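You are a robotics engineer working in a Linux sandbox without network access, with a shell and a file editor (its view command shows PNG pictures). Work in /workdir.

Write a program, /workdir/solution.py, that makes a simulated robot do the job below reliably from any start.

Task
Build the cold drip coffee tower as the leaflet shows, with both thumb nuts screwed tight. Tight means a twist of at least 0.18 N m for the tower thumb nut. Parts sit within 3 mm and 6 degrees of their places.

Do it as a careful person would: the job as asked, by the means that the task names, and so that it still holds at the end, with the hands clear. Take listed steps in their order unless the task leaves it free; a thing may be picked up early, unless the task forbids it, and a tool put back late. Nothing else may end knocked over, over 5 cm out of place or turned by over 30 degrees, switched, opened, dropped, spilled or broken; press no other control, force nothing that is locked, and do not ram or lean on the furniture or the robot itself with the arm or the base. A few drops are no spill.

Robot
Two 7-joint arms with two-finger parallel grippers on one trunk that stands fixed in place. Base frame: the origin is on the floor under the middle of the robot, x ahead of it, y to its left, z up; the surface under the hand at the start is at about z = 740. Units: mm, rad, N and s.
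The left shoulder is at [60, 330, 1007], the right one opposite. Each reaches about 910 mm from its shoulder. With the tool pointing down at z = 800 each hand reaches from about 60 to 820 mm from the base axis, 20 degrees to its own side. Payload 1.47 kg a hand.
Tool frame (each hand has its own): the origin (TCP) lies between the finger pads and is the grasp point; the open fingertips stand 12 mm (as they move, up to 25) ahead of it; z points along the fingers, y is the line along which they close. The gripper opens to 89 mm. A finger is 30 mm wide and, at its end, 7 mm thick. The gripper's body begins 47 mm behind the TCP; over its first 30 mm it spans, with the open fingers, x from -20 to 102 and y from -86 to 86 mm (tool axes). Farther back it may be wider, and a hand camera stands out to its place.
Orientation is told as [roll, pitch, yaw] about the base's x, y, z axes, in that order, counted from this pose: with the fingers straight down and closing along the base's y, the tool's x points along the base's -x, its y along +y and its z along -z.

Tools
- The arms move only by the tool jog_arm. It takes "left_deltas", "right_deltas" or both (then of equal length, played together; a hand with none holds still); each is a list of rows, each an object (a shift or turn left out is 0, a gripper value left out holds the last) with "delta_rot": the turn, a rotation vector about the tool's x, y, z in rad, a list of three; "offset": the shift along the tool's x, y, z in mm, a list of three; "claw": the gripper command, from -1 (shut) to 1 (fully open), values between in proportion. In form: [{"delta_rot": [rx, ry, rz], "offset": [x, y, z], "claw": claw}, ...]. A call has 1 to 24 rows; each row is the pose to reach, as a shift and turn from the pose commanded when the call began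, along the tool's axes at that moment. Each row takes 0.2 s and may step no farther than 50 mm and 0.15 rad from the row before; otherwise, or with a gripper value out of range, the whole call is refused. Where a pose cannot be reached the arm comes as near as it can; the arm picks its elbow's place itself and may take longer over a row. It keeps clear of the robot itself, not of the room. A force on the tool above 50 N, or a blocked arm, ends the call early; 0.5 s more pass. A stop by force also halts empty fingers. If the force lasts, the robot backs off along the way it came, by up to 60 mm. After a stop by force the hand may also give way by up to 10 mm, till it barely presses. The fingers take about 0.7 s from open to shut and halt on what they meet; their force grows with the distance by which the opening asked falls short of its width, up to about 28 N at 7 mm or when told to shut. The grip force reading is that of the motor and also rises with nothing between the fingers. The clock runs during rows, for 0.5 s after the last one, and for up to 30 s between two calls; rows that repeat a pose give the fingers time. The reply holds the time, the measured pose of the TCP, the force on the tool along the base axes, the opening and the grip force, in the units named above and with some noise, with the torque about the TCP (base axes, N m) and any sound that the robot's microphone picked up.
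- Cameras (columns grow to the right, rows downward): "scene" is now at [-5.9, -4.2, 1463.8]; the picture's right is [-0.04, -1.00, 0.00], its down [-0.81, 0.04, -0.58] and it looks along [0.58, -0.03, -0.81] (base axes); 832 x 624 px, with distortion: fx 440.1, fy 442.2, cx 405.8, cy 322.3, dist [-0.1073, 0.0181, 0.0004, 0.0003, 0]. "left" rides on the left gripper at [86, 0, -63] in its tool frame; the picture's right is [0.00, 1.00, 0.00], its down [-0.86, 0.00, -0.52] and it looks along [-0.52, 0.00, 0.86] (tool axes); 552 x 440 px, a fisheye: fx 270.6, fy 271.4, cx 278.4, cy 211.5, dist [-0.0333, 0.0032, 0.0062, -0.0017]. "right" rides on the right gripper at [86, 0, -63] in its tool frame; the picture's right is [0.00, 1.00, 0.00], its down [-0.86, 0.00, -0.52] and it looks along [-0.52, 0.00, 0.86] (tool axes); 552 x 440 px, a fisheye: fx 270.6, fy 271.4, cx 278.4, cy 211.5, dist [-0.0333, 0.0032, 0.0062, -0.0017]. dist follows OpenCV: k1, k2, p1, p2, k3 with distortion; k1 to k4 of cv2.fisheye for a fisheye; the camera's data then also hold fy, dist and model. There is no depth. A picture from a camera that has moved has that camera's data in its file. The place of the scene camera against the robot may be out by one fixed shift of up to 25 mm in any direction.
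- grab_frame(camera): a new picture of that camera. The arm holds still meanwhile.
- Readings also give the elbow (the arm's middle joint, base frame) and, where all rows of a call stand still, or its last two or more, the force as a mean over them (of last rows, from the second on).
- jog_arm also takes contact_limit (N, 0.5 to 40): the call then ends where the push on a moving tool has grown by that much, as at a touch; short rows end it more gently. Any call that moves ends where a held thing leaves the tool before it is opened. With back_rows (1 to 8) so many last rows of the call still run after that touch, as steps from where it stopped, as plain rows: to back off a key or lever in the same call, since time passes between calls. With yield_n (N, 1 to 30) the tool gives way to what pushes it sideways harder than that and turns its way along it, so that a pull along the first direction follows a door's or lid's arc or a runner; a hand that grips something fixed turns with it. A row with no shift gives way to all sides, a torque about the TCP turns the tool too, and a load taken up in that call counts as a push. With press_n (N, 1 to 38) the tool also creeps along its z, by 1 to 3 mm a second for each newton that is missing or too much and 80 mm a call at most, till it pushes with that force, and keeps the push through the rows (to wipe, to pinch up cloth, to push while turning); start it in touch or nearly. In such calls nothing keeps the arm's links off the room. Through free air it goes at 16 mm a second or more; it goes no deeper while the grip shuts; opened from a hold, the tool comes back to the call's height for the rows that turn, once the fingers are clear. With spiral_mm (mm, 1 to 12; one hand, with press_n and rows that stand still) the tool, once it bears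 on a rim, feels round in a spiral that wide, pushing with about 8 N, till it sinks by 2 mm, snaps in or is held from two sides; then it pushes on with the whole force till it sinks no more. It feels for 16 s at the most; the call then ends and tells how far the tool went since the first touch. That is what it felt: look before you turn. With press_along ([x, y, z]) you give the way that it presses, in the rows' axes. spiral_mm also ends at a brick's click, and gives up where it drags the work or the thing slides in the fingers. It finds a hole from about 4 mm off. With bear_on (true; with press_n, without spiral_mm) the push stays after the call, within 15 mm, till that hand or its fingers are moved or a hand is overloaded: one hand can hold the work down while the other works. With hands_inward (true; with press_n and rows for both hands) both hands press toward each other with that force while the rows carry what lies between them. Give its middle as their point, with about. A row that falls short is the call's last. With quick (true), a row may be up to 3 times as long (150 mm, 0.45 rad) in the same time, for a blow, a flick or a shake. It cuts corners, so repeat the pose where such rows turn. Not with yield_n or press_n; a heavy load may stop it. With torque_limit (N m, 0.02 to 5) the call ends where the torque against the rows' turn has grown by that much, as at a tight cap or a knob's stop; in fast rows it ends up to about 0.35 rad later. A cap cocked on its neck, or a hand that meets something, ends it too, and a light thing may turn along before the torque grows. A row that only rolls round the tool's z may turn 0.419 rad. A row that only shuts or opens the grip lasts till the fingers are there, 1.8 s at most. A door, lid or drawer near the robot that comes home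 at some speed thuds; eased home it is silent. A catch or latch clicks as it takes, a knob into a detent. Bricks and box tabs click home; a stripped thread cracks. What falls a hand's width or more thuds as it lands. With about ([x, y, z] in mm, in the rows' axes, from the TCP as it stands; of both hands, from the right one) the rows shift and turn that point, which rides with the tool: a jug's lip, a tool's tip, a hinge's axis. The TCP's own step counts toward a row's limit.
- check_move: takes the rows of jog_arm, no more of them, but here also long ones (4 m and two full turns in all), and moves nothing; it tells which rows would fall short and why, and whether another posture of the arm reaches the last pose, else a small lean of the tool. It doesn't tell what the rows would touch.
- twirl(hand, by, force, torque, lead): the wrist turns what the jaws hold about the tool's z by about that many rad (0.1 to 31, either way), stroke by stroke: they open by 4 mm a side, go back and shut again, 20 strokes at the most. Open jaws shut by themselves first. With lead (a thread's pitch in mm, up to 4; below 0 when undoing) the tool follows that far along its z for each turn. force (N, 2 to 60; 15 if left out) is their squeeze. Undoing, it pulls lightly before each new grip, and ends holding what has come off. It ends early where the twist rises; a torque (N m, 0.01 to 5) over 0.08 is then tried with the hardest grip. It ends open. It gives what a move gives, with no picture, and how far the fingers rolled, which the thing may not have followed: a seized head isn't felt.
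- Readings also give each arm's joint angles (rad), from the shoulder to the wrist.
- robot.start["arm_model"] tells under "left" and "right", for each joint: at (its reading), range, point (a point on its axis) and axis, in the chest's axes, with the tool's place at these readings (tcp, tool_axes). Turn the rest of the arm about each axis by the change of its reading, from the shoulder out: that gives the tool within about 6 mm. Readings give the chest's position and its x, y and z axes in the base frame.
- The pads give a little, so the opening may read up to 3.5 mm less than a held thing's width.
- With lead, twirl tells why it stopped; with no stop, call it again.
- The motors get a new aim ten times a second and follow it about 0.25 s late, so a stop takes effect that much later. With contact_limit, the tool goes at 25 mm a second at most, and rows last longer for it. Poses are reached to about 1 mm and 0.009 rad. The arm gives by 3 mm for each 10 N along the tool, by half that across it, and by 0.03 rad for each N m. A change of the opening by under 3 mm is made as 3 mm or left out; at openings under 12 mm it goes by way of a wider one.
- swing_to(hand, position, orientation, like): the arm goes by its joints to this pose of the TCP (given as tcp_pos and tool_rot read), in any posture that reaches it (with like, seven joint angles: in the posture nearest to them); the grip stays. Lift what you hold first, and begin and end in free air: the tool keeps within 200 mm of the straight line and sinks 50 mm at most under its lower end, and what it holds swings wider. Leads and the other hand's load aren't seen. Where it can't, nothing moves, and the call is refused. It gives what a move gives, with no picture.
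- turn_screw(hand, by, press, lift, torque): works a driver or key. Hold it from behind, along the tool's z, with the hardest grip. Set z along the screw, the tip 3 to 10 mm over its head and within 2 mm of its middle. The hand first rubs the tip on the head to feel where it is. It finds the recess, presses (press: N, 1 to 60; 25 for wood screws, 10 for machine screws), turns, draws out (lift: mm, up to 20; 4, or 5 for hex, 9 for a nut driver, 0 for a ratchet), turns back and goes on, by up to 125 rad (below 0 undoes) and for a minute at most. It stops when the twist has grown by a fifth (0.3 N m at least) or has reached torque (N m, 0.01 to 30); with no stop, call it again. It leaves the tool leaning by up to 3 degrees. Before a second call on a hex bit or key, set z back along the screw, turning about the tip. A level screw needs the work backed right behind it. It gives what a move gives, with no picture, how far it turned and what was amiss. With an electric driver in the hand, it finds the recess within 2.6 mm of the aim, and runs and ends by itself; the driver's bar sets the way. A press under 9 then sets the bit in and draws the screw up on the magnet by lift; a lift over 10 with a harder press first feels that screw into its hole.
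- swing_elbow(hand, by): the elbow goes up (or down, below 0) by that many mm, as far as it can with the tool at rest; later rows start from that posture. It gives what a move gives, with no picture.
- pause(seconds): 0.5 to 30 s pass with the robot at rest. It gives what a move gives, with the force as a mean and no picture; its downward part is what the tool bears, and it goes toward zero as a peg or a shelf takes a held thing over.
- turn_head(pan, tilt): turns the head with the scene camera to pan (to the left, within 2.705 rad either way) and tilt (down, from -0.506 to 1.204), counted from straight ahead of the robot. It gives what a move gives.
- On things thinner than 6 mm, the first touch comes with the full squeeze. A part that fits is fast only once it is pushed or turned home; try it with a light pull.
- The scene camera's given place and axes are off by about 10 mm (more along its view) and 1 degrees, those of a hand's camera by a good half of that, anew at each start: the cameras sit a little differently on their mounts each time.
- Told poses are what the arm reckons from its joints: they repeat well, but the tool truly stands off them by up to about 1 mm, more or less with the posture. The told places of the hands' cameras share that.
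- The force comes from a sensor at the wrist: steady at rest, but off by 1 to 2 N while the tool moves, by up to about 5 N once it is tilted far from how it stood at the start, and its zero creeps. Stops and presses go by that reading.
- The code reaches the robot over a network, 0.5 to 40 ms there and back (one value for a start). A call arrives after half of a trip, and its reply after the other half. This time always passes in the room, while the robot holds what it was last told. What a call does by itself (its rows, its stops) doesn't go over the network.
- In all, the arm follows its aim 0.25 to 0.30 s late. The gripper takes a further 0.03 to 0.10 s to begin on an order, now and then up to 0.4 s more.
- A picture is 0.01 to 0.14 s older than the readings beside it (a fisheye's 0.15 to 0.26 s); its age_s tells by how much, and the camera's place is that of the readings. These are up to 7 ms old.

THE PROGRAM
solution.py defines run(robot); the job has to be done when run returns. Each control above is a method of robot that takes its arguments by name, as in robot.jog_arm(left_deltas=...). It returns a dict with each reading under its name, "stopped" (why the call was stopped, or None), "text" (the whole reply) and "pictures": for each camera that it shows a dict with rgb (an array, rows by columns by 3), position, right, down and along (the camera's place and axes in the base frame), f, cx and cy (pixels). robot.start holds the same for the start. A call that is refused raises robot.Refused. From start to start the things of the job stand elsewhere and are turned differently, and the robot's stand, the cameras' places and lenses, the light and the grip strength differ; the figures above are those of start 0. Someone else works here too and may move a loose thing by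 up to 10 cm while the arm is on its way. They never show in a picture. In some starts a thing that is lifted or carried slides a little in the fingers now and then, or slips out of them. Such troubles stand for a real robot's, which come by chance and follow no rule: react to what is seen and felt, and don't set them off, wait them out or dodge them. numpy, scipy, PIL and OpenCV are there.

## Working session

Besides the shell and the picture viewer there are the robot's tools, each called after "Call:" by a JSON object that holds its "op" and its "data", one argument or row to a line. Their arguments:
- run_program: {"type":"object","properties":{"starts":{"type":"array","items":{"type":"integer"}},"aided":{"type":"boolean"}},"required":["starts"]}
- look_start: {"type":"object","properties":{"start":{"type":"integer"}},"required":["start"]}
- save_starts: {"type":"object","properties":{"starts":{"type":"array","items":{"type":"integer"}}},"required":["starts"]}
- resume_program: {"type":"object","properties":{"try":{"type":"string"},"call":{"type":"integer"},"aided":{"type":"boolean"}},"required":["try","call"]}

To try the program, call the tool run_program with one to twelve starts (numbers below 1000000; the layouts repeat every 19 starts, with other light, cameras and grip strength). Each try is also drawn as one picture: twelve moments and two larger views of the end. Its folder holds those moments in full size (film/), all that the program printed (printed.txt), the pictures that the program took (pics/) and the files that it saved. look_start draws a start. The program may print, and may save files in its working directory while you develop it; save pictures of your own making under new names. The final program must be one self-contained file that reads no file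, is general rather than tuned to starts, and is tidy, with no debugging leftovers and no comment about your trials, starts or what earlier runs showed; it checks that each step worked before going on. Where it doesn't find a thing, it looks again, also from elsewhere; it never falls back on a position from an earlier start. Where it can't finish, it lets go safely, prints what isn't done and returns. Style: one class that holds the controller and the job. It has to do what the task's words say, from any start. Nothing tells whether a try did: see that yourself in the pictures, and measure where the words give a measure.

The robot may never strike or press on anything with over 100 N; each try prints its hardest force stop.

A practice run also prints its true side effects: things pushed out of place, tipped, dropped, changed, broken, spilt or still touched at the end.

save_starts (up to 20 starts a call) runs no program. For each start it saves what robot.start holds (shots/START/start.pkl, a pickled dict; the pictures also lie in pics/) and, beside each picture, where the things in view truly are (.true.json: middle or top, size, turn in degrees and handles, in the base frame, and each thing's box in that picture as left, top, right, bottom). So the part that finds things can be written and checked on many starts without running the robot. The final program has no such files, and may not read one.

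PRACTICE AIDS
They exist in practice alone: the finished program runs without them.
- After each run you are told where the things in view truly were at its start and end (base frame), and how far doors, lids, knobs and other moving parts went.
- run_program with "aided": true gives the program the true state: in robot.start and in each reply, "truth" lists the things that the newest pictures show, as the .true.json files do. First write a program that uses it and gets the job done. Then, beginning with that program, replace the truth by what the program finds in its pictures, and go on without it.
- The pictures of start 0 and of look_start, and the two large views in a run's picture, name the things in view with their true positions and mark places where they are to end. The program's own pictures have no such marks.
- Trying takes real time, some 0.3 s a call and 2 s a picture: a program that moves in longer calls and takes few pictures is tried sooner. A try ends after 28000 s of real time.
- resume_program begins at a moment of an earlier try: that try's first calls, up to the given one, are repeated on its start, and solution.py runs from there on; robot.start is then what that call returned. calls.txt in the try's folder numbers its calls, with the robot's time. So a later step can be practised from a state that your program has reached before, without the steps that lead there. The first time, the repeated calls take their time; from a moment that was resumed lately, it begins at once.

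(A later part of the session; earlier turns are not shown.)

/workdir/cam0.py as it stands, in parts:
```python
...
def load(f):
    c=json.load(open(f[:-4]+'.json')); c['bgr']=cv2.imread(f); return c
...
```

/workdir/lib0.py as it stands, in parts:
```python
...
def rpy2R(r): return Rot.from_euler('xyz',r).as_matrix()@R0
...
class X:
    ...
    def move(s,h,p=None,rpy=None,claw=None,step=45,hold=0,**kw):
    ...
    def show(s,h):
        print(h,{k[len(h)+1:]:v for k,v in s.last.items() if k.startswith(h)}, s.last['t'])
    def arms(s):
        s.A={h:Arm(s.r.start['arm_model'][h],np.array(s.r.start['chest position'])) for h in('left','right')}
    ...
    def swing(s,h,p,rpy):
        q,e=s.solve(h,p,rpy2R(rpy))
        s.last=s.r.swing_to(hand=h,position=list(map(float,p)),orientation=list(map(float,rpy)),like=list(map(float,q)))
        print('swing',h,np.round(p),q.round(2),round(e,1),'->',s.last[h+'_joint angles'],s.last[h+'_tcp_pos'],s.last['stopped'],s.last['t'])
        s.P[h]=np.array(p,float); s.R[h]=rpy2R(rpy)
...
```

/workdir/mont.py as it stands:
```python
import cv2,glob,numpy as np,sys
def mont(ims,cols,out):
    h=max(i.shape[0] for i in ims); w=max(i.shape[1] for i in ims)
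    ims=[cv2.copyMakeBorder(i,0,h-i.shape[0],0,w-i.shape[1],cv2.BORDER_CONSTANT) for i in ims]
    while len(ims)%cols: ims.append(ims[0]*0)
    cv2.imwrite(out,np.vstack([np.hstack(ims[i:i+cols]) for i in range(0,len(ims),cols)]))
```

View /tmp/a.png

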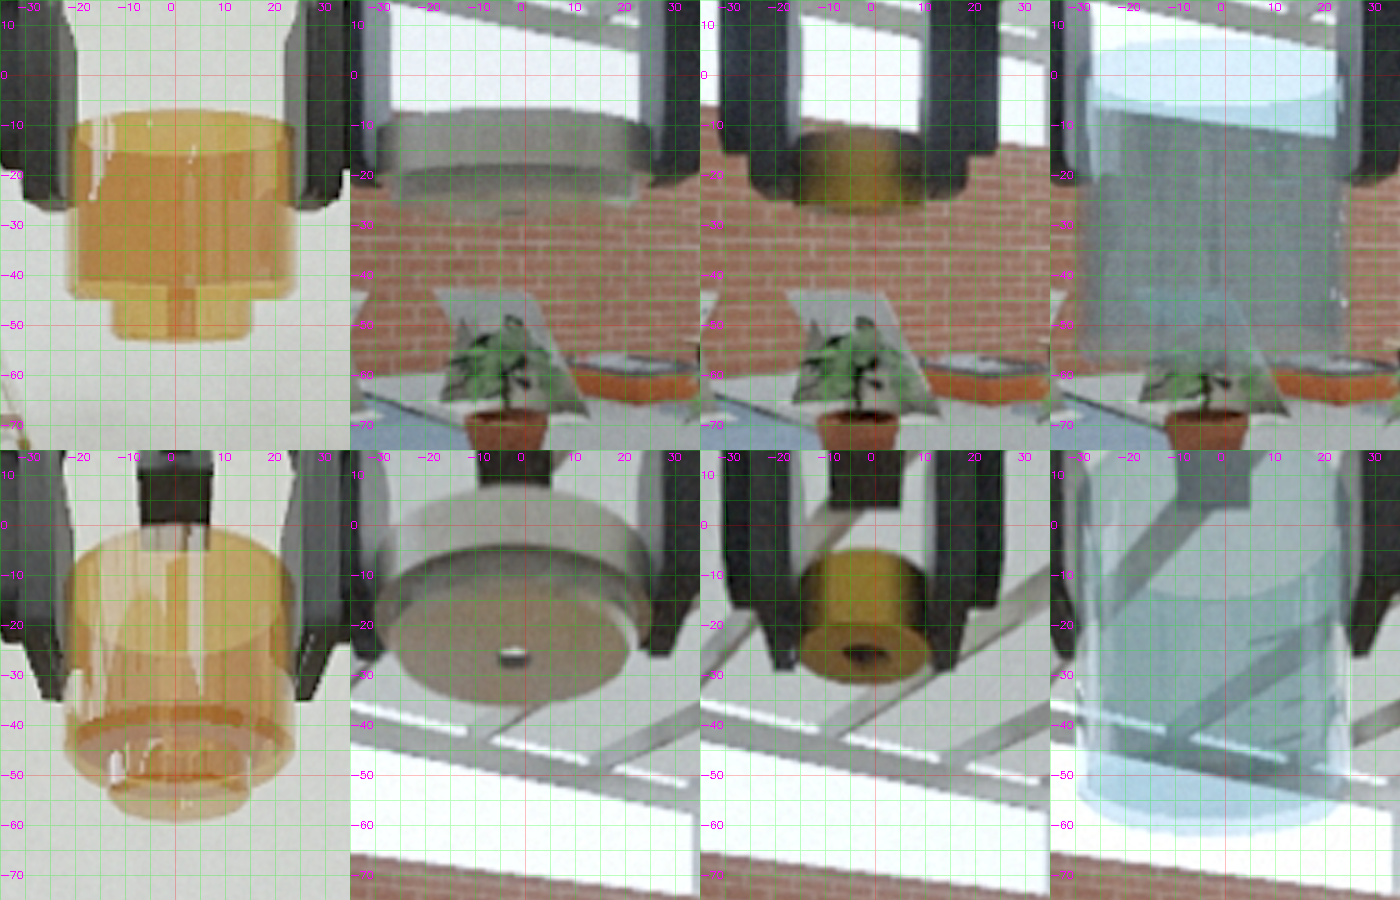

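View /tmp/b.png

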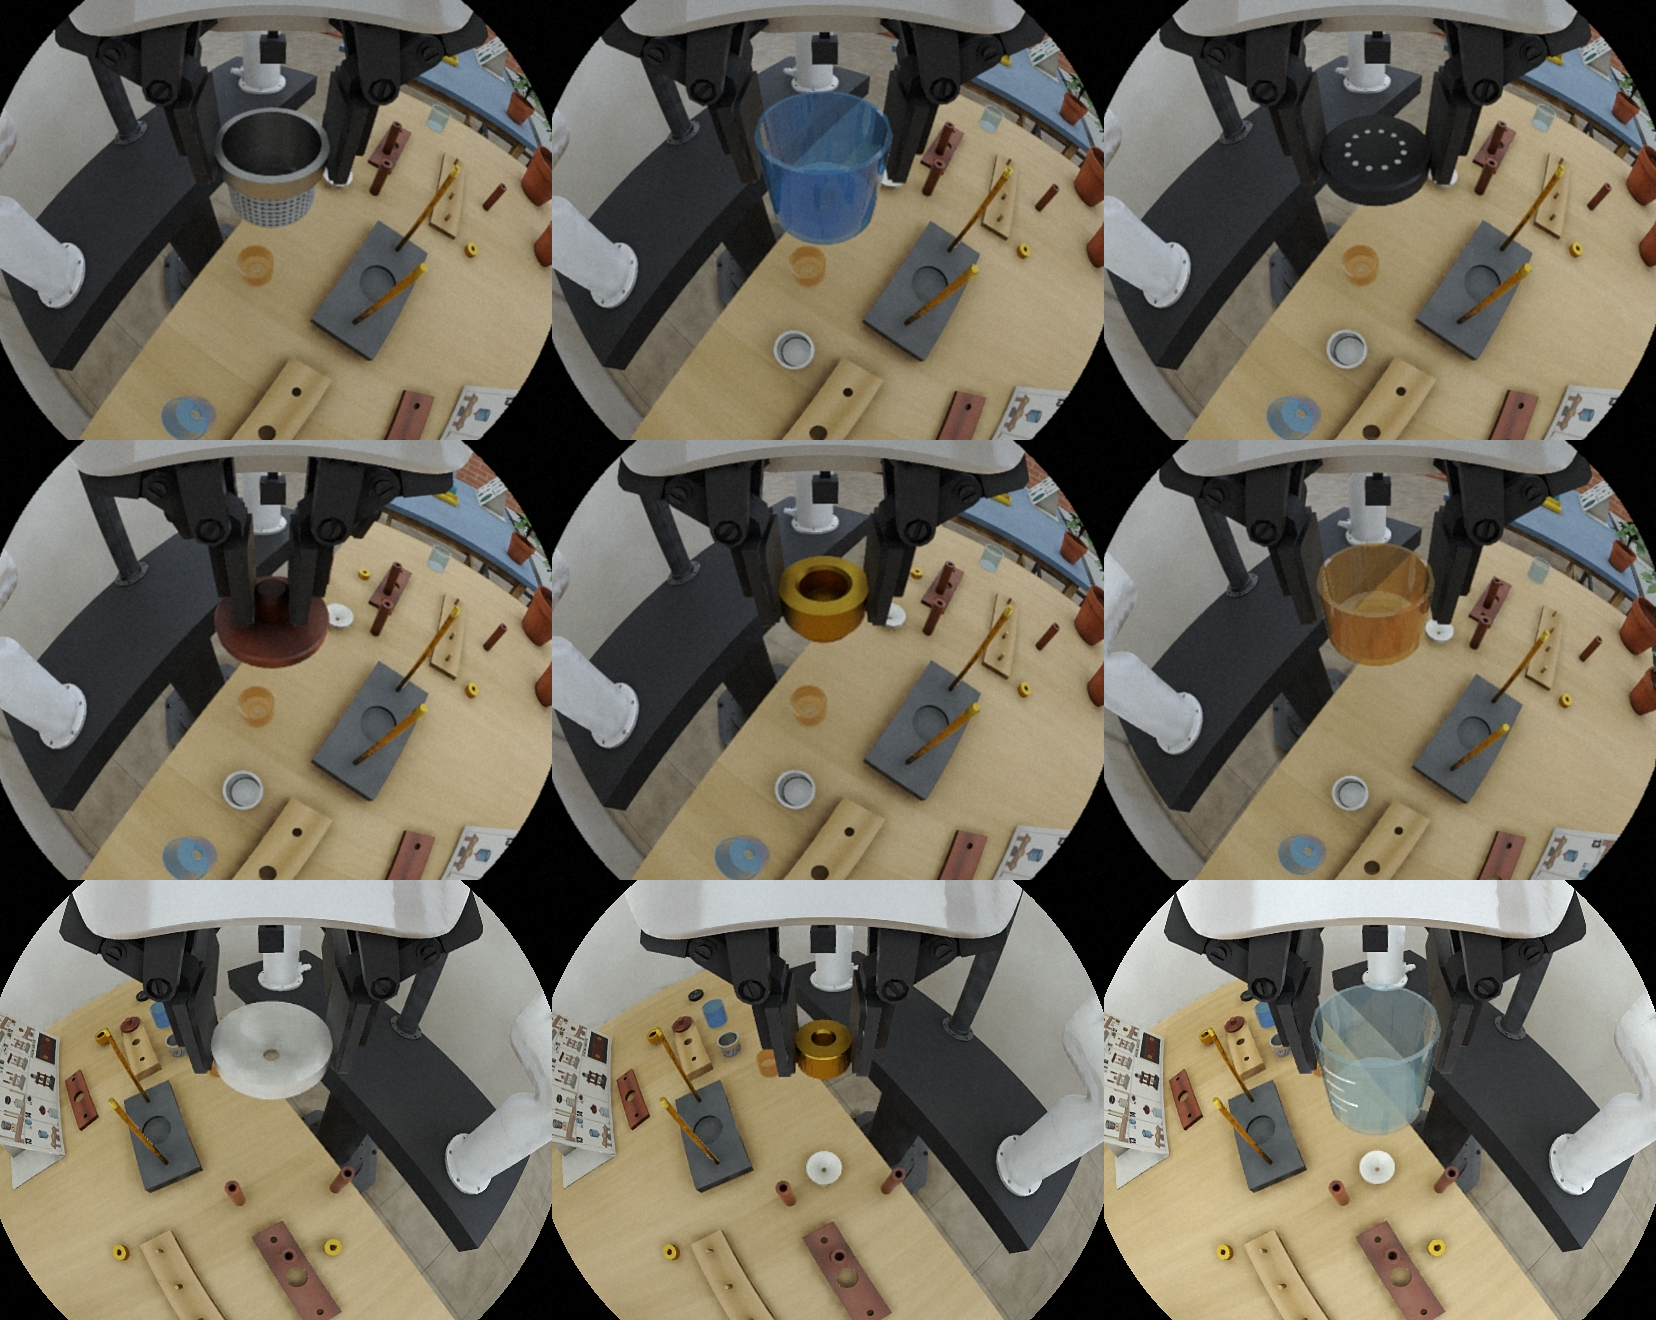

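```bash
cd /workdir
cat > e1.py <<'E'
def tip(w): return 12+np.sqrt(55**2-(w/2-8.1)**2)-41.2
def run(robot):
    x=X(robot); x.arms()
    h='right'; yaw=0.15; t=0.8
    R=rpy2R([0,-t,yaw]); g=np.array([684,30,815.])-R[:,2]*12
    x.swing('left',[350,450,1050],[0,0,3.14])
    x.swing(h,g-R[:,2]*60+[0,0,60],[0,-t,yaw]); x.move(h,claw=-0.2,hold=2); x.move(h,g-R[:,2]*40); robot.grab_frame(camera=h)
    x.move(h,g,step=10); x.move(h,claw=-1,hold=3); x.show(h); robot.grab_frame(camera=h)
    for i in range(8):
        x.move(h,x.P[h]+[-10,0,0],step=5,contact_limit=20); print(x.last[h+'_tcp_pos'],x.last[h+'_contact_force'],x.last[h+'_wrist_torque'])
    for i in range(4):
        x.move(h,x.P[h]+[0,0,2],hold=2); print(x.last[h+'_tcp_pos'],x.last[h+'_contact_force'],x.last[h+'_wrist_torque'])
    robot.grab_frame(camera=h)
    x.move(h,x.P[h]+[0,0,-8],step=3)
    x.move(h,claw=-0.2,hold=2);x.move(h,x.P[h]-R[:,2]*60); robot.grab_frame(camera='scene')
E
cat lib0.py kin.py e1.py > solution.py
```

```text
(no output)
```

Call:
{"op": "run_program", "data": {
  "starts": [3],
  "aided": true
}}

```text
start 3: the program ran to its end; ended at 31 s after 25 calls; force stops 0; side effects: none; picture: runs/007_start3/film.png
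truly, at the start (base frame, mm): drip tower base middle [749.0, 30.0, 842.0], turned 0.0 degrees; coffee beaker middle [428.0, 259.0, 767.0], turned 5.0 degrees; beaker funnel middle [394.0, 371.0, 747.0], turned 0.0 degrees; amber filter cup middle [404.0, -80.0, 761.0], turned -9.0 degrees; mesh basket middle [385.0, -388.0, 758.0], turned 167.0 degrees; spreader lid middle [504.0, -511.0, 748.0], turned 78.0 degrees; brass drip nozzle middle [463.0, 5.0, 756.0], turned 15.0 degrees; blue water flask middle [614.0, -245.0, 771.0], turned 94.0 degrees; wooden flask lid middle [527.0, -401.0, 775.0], turned -80.0 degrees; tower post middle [549.0, 396.0, 777.0], turned -97.0 degrees; tower post middle [525.0, 86.0, 777.0], turned -54.0 degrees; tower post middle [583.0, 143.0, 777.0], turned -24.0 degrees; tower post middle [368.0, 167.0, 777.0], turned -85.0 degrees; tower plate middle [529.0, 193.0, 745.0], turned -90.0 degrees; tower plate middle [590.0, -126.0, 745.0], turned -167.0 degrees; tower thumb nut middle [366.0, 88.0, 747.0], turned 170.0 degrees
truly, at the end (base frame, mm): drip tower base middle [670.0, 31.0, 842.0], turned -1.0 degrees; coffee beaker middle [428.0, 259.0, 767.0], turned 5.0 degrees; beaker funnel middle [394.0, 371.0, 747.0], turned 0.0 degrees; amber filter cup middle [404.0, -80.0, 761.0], turned -9.0 degrees; mesh basket middle [385.0, -388.0, 758.0], turned 167.0 degrees; spreader lid middle [504.0, -511.0, 748.0], turned 78.0 degrees; brass drip nozzle middle [463.0, 5.0, 756.0], turned 15.0 degrees; blue water flask middle [614.0, -245.0, 771.0], turned 94.0 degrees; wooden flask lid middle [527.0, -401.0, 775.0], turned -80.0 degrees; tower post middle [549.0, 396.0, 777.0], turned -97.0 degrees; tower post middle [525.0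, 86.0, 777.0], turned -54.0 degrees; tower post middle [583.0, 143.0, 777.0], turned -24.0 degrees; tower post middle [368.0, 167.0, 777.0], turned -85.0 degrees; tower plate middle [529.0, 193.0, 745.0], turned -90.0 degrees; tower plate middle [590.0, -126.0, 745.0], turned -167.0 degrees; tower thumb nut middle [366.0, 88.0, 747.0], turned 170.0 degrees
swing left [ 350  450 1050] [-0.39 -0.57 -0.    2.32  0.    1.39 -0.39] 0.0 -> [-0.391, -0.567, -0.002, 2.321, -0.002, 1.389, -0.394] [349.8, 450.2, 1049.6] None 3.3
swing right [633.  22. 925.] [ 0.66  0.41 -0.12  1.87 -1.15  0.27 -1.68] 0.0 -> [0.658, 0.41, -0.119, 1.873, -1.164, 0.274, -1.67] [632.3, 22.8, 924.9] None 5.5
right {'tcp_pos': [675.3, 27.9, 823.2], 'tool_rot': [0.0, -0.801, 0.146], 'contact_force': [-1.0, -2.5, 0.0], 'mean force': [-0.64, -1.7, -0.01], 'wrist_torque': [0.02, 0.01, 0.02], 'grip_width': 8.2, 'gripper_force': 27.5, 'joint angles': [0.675, 0.728, -0.213, 1.648, -1.377, 0.162, -1.407], 'elbow': [249.1, -193.0, 1192.1], "joints allow a turn about the tool's z of": [6.283, -1.571]} 11.7
[668.4, 28.0, 823.3] [4.9, -0.4, -0.3] [0.04, -0.11, 0.0]
[658.3, 27.5, 823.1] [5.6, -0.6, -0.2] [0.04, -0.12, -0.01]
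[648.4, 27.7, 823.2] [5.1, -0.3, -0.4] [0.02, -0.12, -0.01]
[637.8, 28.0, 823.0] [5.5, -0.1, -0.3] [0.02, -0.08, -0.01]
[628.0, 27.8, 823.0] [5.2, -0.2, -0.1] [0.0, -0.1, 0.01]
[617.8, 27.8, 822.9] [4.4, -1.1, -0.4] [0.02, -0.08, 0.01]
[608.3, 27.8, 822.8] [4.1, -0.4, -0.1] [-0.02, -0.05, 0.03]
[597.5, 27.7, 822.6] [5.0, -0.2, -0.1] [0.03, -0.07, 0.02]
[597.5, 27.7, 822.6] [4.3, -0.8, -0.9] [0.01, -0.04, 0.01]
[595.6, 28.6, 824.6] [1.4, -0.2, -4.2] [-0.01, 0.13, 0.01]
[596.4, 28.3, 827.3] [1.4, -0.1, -7.3] [0.04, 0.05, 0.01]
[596.4, 28.4, 829.2] [1.8, -0.3, -7.5] [0.02, 0.06, -0.01]
```

```bash
cd /workdir
cat > e2.py <<'E'
import json,time
def run(robot):
    x=X(robot); x.arms(); T={}
    def keep(r):
        for t in r.get('truth',[]): T[(t['name'],tuple(t['centre']))]=t
    keep(robot.start); log=[]
    for h,s in(('left',1),('right',-1)): x.move(h,[x.P[h][0],x.P[h][1],1100])
    for h,s in(('left',1),('right',-1)): x.swing(h,[300,400*s,1100],[0,0,np.pi])
    keep(robot.grab_frame(camera='scene'))
    for h,s in(('left',1),('right',-1)):
        for px,py,yaw,tilt in ((360,470,0,-.25),(590,470,0,-.45),(480,300,1.5,.0),(620,150,0,-.45),(470,200,-1.5,-.1),(450,300,-2.7,-.1),(450,250,-1.2,-.5),(360,120,0,-.25)):
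            x.move(h,[px,py*s,1060],[0,-tilt,np.pi+yaw*s],hold=2)
            r=robot.grab_frame(camera=h); keep(r)
            log.append((h,x.P[h].round(1).tolist(),r.get(h+'_tcp_pos'),x.last[h+'_tcp_pos'],x.last[h+'_joint angles'],x.last['stopped']))
        x.move(h,[300,400*s,1100],[0,0,np.pi])
    json.dump(dict(truth=list(T.values()),log=log),open('truth.json','w'))
E
sed -i "s/^        print('swing'/        if s.last['stopped']: print('swing'/" lib0.py; cat lib0.py kin.py e2.py > solution.py
```

```text
(no output)
```

Call:
{"op": "run_program", "data": {
  "starts": [14],
  "aided": true
}}

```text
start 14: the program ran to its end; ended at 58 s after 39 calls; force stops 0; side effects: none; picture: runs/008_start14/film.png
truly, at the start (base frame, mm): drip tower base middle [452.0, 74.0, 842.0], turned 85.0 degrees; coffee beaker middle [325.0, 240.0, 767.0], turned 79.0 degrees; beaker funnel middle [278.0, 374.0, 747.0], turned -175.0 degrees; amber filter cup middle [297.0, -40.0, 761.0], turned -143.0 degrees; mesh basket middle [314.0, -265.0, 758.0], turned 54.0 degrees; spreader lid middle [383.0, -392.0, 748.0], turned 156.0 degrees; brass drip nozzle middle [499.0, -83.0, 759.0], turned -101.0 degrees; blue water flask middle [496.0, -204.0, 766.0], turned 91.0 degrees; wooden flask lid middle [408.0, -221.0, 775.0], turned -100.0 degrees; tower post middle [341.0, 506.0, 777.0], turned 76.0 degrees; tower post middle [404.0, 429.0, 787.0], turned -13.0 degrees; tower post middle [318.0, 430.0, 777.0], turned -81.0 degrees; tower post middle [452.0, 270.0, 777.0], turned -70.0 degrees; tower plate middle [433.0, 461.0, 745.0], turned -98.0 degrees; tower plate middle [576.0, -202.0, 745.0], turned -94.0 degrees; tower thumb nut middle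 [462.0, 244.0, 747.0], turned -151.0 degrees
truly, at the end (base frame, mm): drip tower base middle [452.0, 74.0, 842.0], turned 85.0 degrees; coffee beaker middle [325.0, 240.0, 767.0], turned 79.0 degrees; beaker funnel middle [278.0, 374.0, 747.0], turned -175.0 degrees; amber filter cup middle [297.0, -40.0, 761.0], turned -143.0 degrees; mesh basket middle [314.0, -265.0, 758.0], turned 54.0 degrees; spreader lid middle [383.0, -392.0, 748.0], turned 156.0 degrees; brass drip nozzle middle [499.0, -83.0, 759.0], turned -101.0 degrees; blue water flask middle [496.0, -204.0, 766.0], turned 91.0 degrees; wooden flask lid middle [408.0, -221.0, 775.0], turned -100.0 degrees; tower post middle [341.0, 506.0, 777.0], turned 76.0 degrees; tower post middle [404.0, 429.0, 787.0], turned -13.0 degrees; tower post middle [318.0, 430.0, 777.0], turned -81.0 degrees; tower post middle [452.0, 270.0, 777.0], turned -70.0 degrees; tower plate middle [433.0, 461.0, 745.0], turned -98.0 degrees; tower plate middle [576.0, -202.0, 745.0], turned -94.0 degrees; tower thumb nut middle [462.0, 244.0, 747.0], turned -151.0 degrees
```

```bash
cd /workdir; d=$(ls -d runs/* | tail -1); ls $d; python3 -c "
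import json
j=json.load(open('$d/truth.json'))
for l in j['log']: print(l)
print([(t['name'],t['centre'],t['size'],t['yaw']) for t in j['truth'] if not t['name'].startswith(('tower p','amber','beaker','blue','brass','coffee','drip','mesh','spreader','wooden'))])
from mont import *
f=sorted(glob.glob('$d/pics/*.png'))[4:]
mont([cv2.resize(cv2.imread(x),None,fx=0.7,fy=0.7,interpolation=cv2.INTER_AREA) for x in f],4,'/tmp/a.png')"
```

```text
calls.txt
film
film.png
pics
printed.txt
solution.py
truth.json
['left', [360.0, 470.0, 1060.0], None, [359.3, 470.0, 1059.6], [-0.297, -0.71, -0.159, 2.442, -0.003, 1.178, -0.433], None]
['left', [590.0, 470.0, 1060.0], None, [590.2, 469.9, 1059.5], [-0.164, -0.079, -0.129, 2.018, 0.164, 0.778, -0.389], None]
['left', [480.0, 300.0, 1060.0], None, [479.6, 299.7, 1060.1], [-0.155, -0.204, 0.204, 1.986, 0.044, 1.356, 1.534], None]
['left', [620.0, 150.0, 1060.0], None, [620.0, 149.9, 1059.7], [0.023, 0.061, 0.342, 1.862, -0.246, 0.812, 0.497], None]
['left', [470.0, 200.0, 1060.0], None, [470.3, 200.3, 1059.8], [0.049, -0.199, 0.185, 1.991, 0.14, 1.318, -1.304], None]
['left', [450.0, 300.0, 1060.0], None, [450.1, 299.9, 1060.0], [0.086, -0.225, -0.031, 1.997, 0.038, 1.457, -2.651], None]
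['left', [450.0, 250.0, 1060.0], None, [449.8, 250.3, 1060.2], [-0.103, -0.438, 0.047, 2.293, 0.539, 1.176, -1.44], None]
['left', [360.0, 120.0, 1060.0], None, [359.8, 120.4, 1059.5], [-0.349, -0.833, 0.744, 2.316, 0.48, 1.272, 0.176], None]
['right', [360.0, -470.0, 1060.0], None, [360.1, -470.3, 1059.7], [-0.293, -0.707, -0.162, 2.44, -0.005, 1.176, -0.428], None]
['right', [590.0, -470.0, 1060.0], None, [590.1, -469.7, 1059.9], [-0.161, -0.082, -0.134, 2.023, 0.171, 0.775, -0.394], None]
['right', [480.0, -300.0, 1060.0], None, [480.2, -299.9, 1059.9], [-0.154, -0.201, 0.204, 1.983, 0.037, 1.358, 1.538], None]
['right', [620.0, -150.0, 1060.0], None, [619.8, -149.6, 1060.2], [0.023, 0.061, 0.34, 1.861, -0.236, 0.813, 0.485], None]
['right', [470.0, -200.0, 1060.0], None, [470.2, -199.5, 1059.9], [0.052, -0.201, 0.185, 1.993, 0.134, 1.314, -1.295], None]
['right', [450.0, -300.0, 1060.0], None, [450.0, -300.8, 1059.6], [0.089, -0.225, -0.037, 1.997, 0.04, 1.457, -2.653], None]
['right', [450.0, -250.0, 1060.0], None, [450.2, -250.0, 1060.2], [-0.091, -0.433, 0.035, 2.292, 0.536, 1.176, -1.442], None]
['right', [360.0, -120.0, 1060.0], None, [359.9, -120.0, 1059.7], [-0.36, -0.841, 0.749, 2.316, 0.489, 1.274, 0.171], None]
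[('tower thumb nut', [462.0, 244.0, 747.0], [26.0, 25.0, 14.0], -151.0)]
```

View /tmp/a.png

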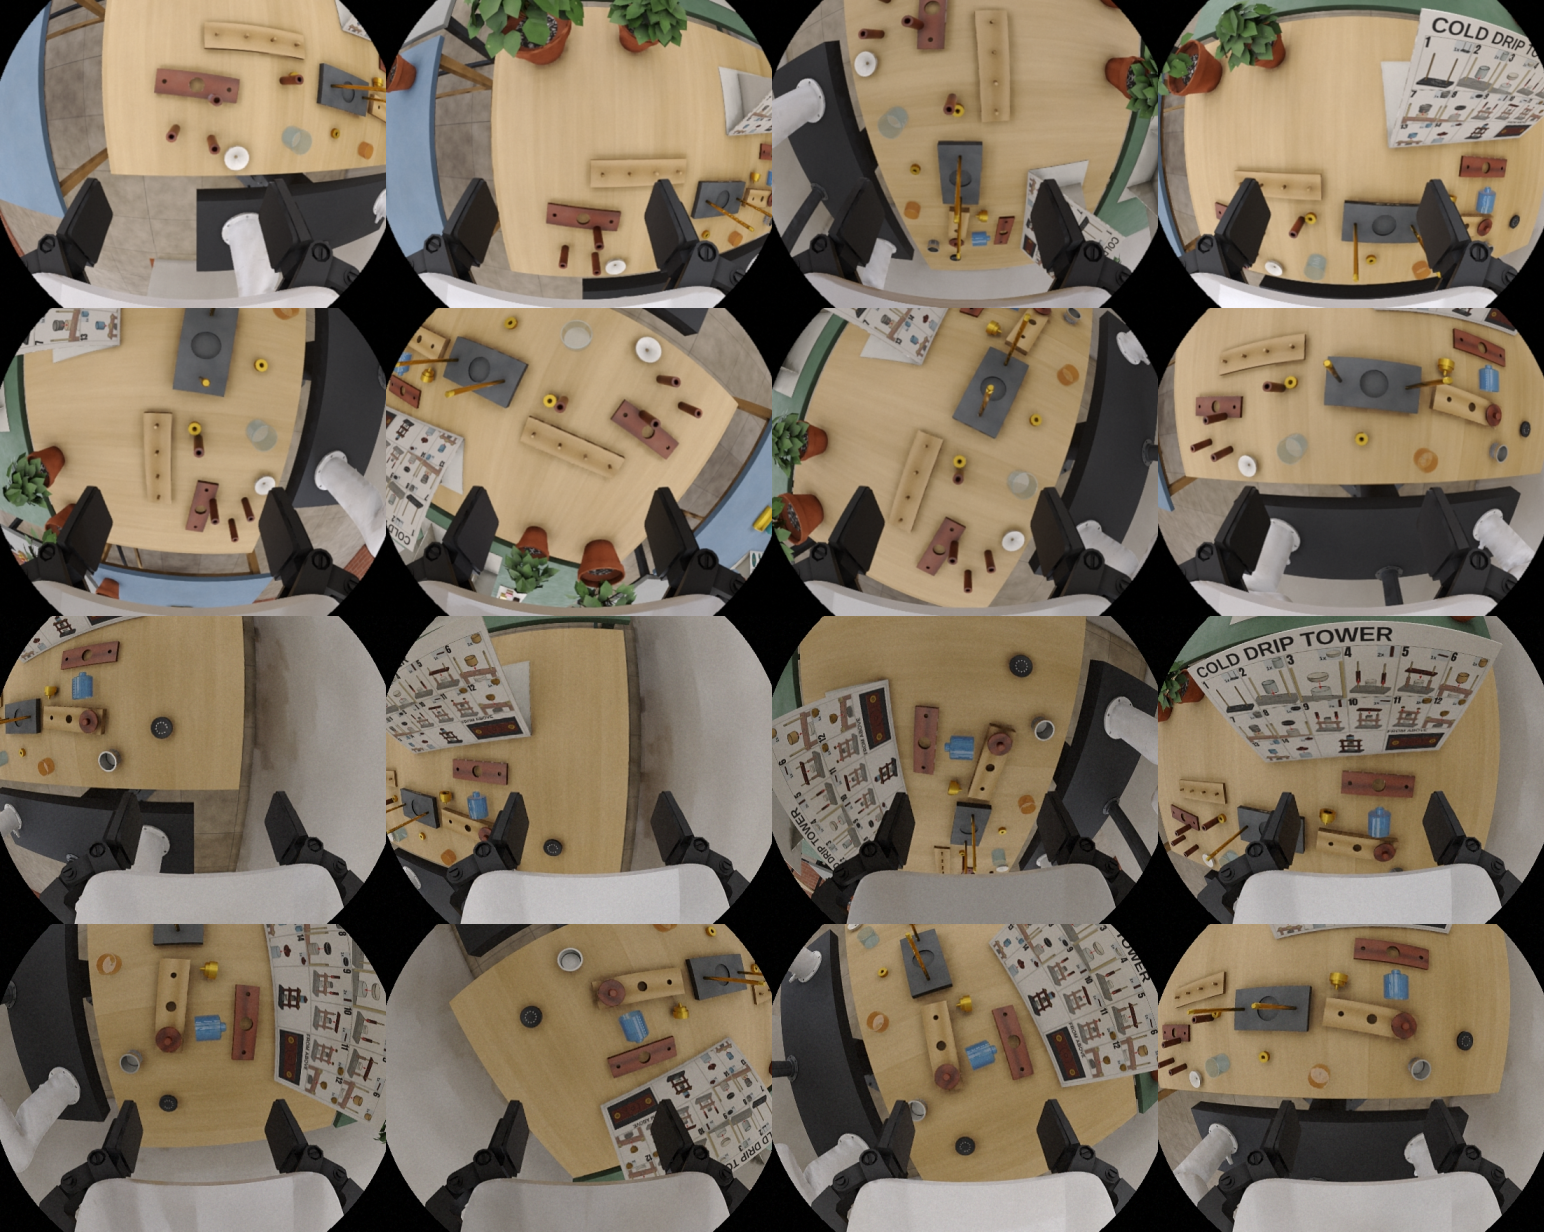

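```bash
cd /workdir; cat > t1.py <<'E'
exec(open('lib0.py').read())
np.set_printoptions(precision=2,suppress=True,linewidth=200)
for st in range(19):
  d=pickle.load(open(f'shots/{st}/start.pkl','rb')); o=[]
  for h in('left','right'):
    R=rpy2R(d[h+'_tool_rot']); c=d['pictures'][h]
    o+=[(R.T@(c['position']-np.array(d[h+'_tcp_pos']))).round(0),R.T@c['along'],round(float((R.T@c['right'])[0]),2),c['f'],c['rgb'].shape[:2]]
  print(st,*o)
E
python3 t1.py
```

```text
0 [ 86.  -0. -62.] [-0.52  0.    0.86] 0.0 270.6 (440, 552) [ 88.   0. -63.] [-0.52  0.    0.86] 0.0 270.6 (440, 552)
1 [ 86.   1. -63.] [-0.52 -0.    0.86] 0.0 270.6 (440, 552) [ 86.  -1. -63.] [-0.52  0.    0.86] 0.0 270.6 (440, 552)
2 [ 86.   0. -62.] [-0.52 -0.    0.86] -0.0 270.6 (440, 552) [ 86.  -1. -63.] [-0.52 -0.    0.86] -0.0 270.6 (440, 552)
3 [ 86.  -0. -62.] [-0.52 -0.    0.85] -0.0 270.6 (440, 552) [ 86.   1. -64.] [-0.52 -0.    0.86] -0.0 270.6 (440, 552)
4 [ 87.   1. -62.] [-0.52  0.    0.86] 0.0 270.6 (440, 552) [ 85.   0. -63.] [-0.52  0.    0.86] -0.0 270.6 (440, 552)
5 [ 86.  -0. -62.] [-0.52 -0.    0.86] -0.0 270.6 (440, 552) [ 86.   1. -63.] [-0.52 -0.    0.86] -0.0 270.6 (440, 552)
6 [ 86.   0. -62.] [-0.52  0.    0.86] -0.0 270.6 (440, 552) [ 85.  -0. -64.] [-0.52  0.    0.86] 0.0 270.6 (440, 552)
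7 [ 86.  -0. -62.] [-0.52  0.    0.86] -0.0 270.6 (440, 552) [ 87.   0. -63.] [-0.52 -0.    0.86] 0.0 270.6 (440, 552)
8 [ 86.   0. -62.] [-0.52 -0.    0.86] -0.0 270.6 (440, 552) [ 86.  -1. -63.] [-0.52 -0.    0.86] -0.0 270.6 (440, 552)
9 [ 86.  -0. -62.] [-0.52 -0.    0.86] -0.0 270.6 (440, 552) [ 87.  -0. -63.] [-0.52 -0.    0.86] -0.0 270.6 (440, 552)
10 [ 87.  -0. -62.] [-0.52 -0.    0.86] -0.0 270.6 (440, 552) [ 86.   0. -63.] [-0.52 -0.    0.86] -0.0 270.6 (440, 552)
11 [ 86.  -1. -62.] [-0.52  0.    0.86] -0.0 270.6 (440, 552) [ 87.   1. -63.] [-0.52  0.    0.86] -0.0 270.6 (440, 552)
12 [ 87.   0. -62.] [-0.52  0.    0.86] 0.0 270.6 (440, 552) [ 86.  -0. -62.] [-0.52  0.    0.86] 0.0 270.6 (440, 552)
13 [ 86.   0. -62.] [-0.52 -0.    0.86] -0.0 270.6 (440, 552) [ 87.  -1. -63.] [-0.52 -0.    0.86] -0.0 270.6 (440, 552)
14 [ 86.   0. -62.] [-0.52 -0.    0.86] -0.0 270.6 (440, 552) [ 85.  -1. -62.] [-0.52  0.    0.86] 0.0 270.6 (440, 552)
15 [ 86.   0. -62.] [-0.52  0.    0.86] 0.0 270.6 (440, 552) [ 85.  -0. -63.] [-0.52 -0.    0.86] -0.0 270.6 (440, 552)
16 [ 86.  -0. -62.] [-0.52  0.    0.86] 0.0 270.6 (440, 552) [ 88.   1. -63.] [-0.52  0.    0.86] 0.0 270.6 (440, 552)
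17 [ 86.  -0. -62.] [-0.52  0.    0.86] -0.0 270.6 (440, 552) [ 85.   1. -63.] [-0.52  0.    0.86] -0.0 270.6 (440, 552)
18 [ 86.  -0. -62.] [-0.52 -0.    0.86] -0.0 270.6 (440, 552) [ 86.   1. -63.] [-0.52 -0.    0.86] -0.0 270.6 (440, 552)
```

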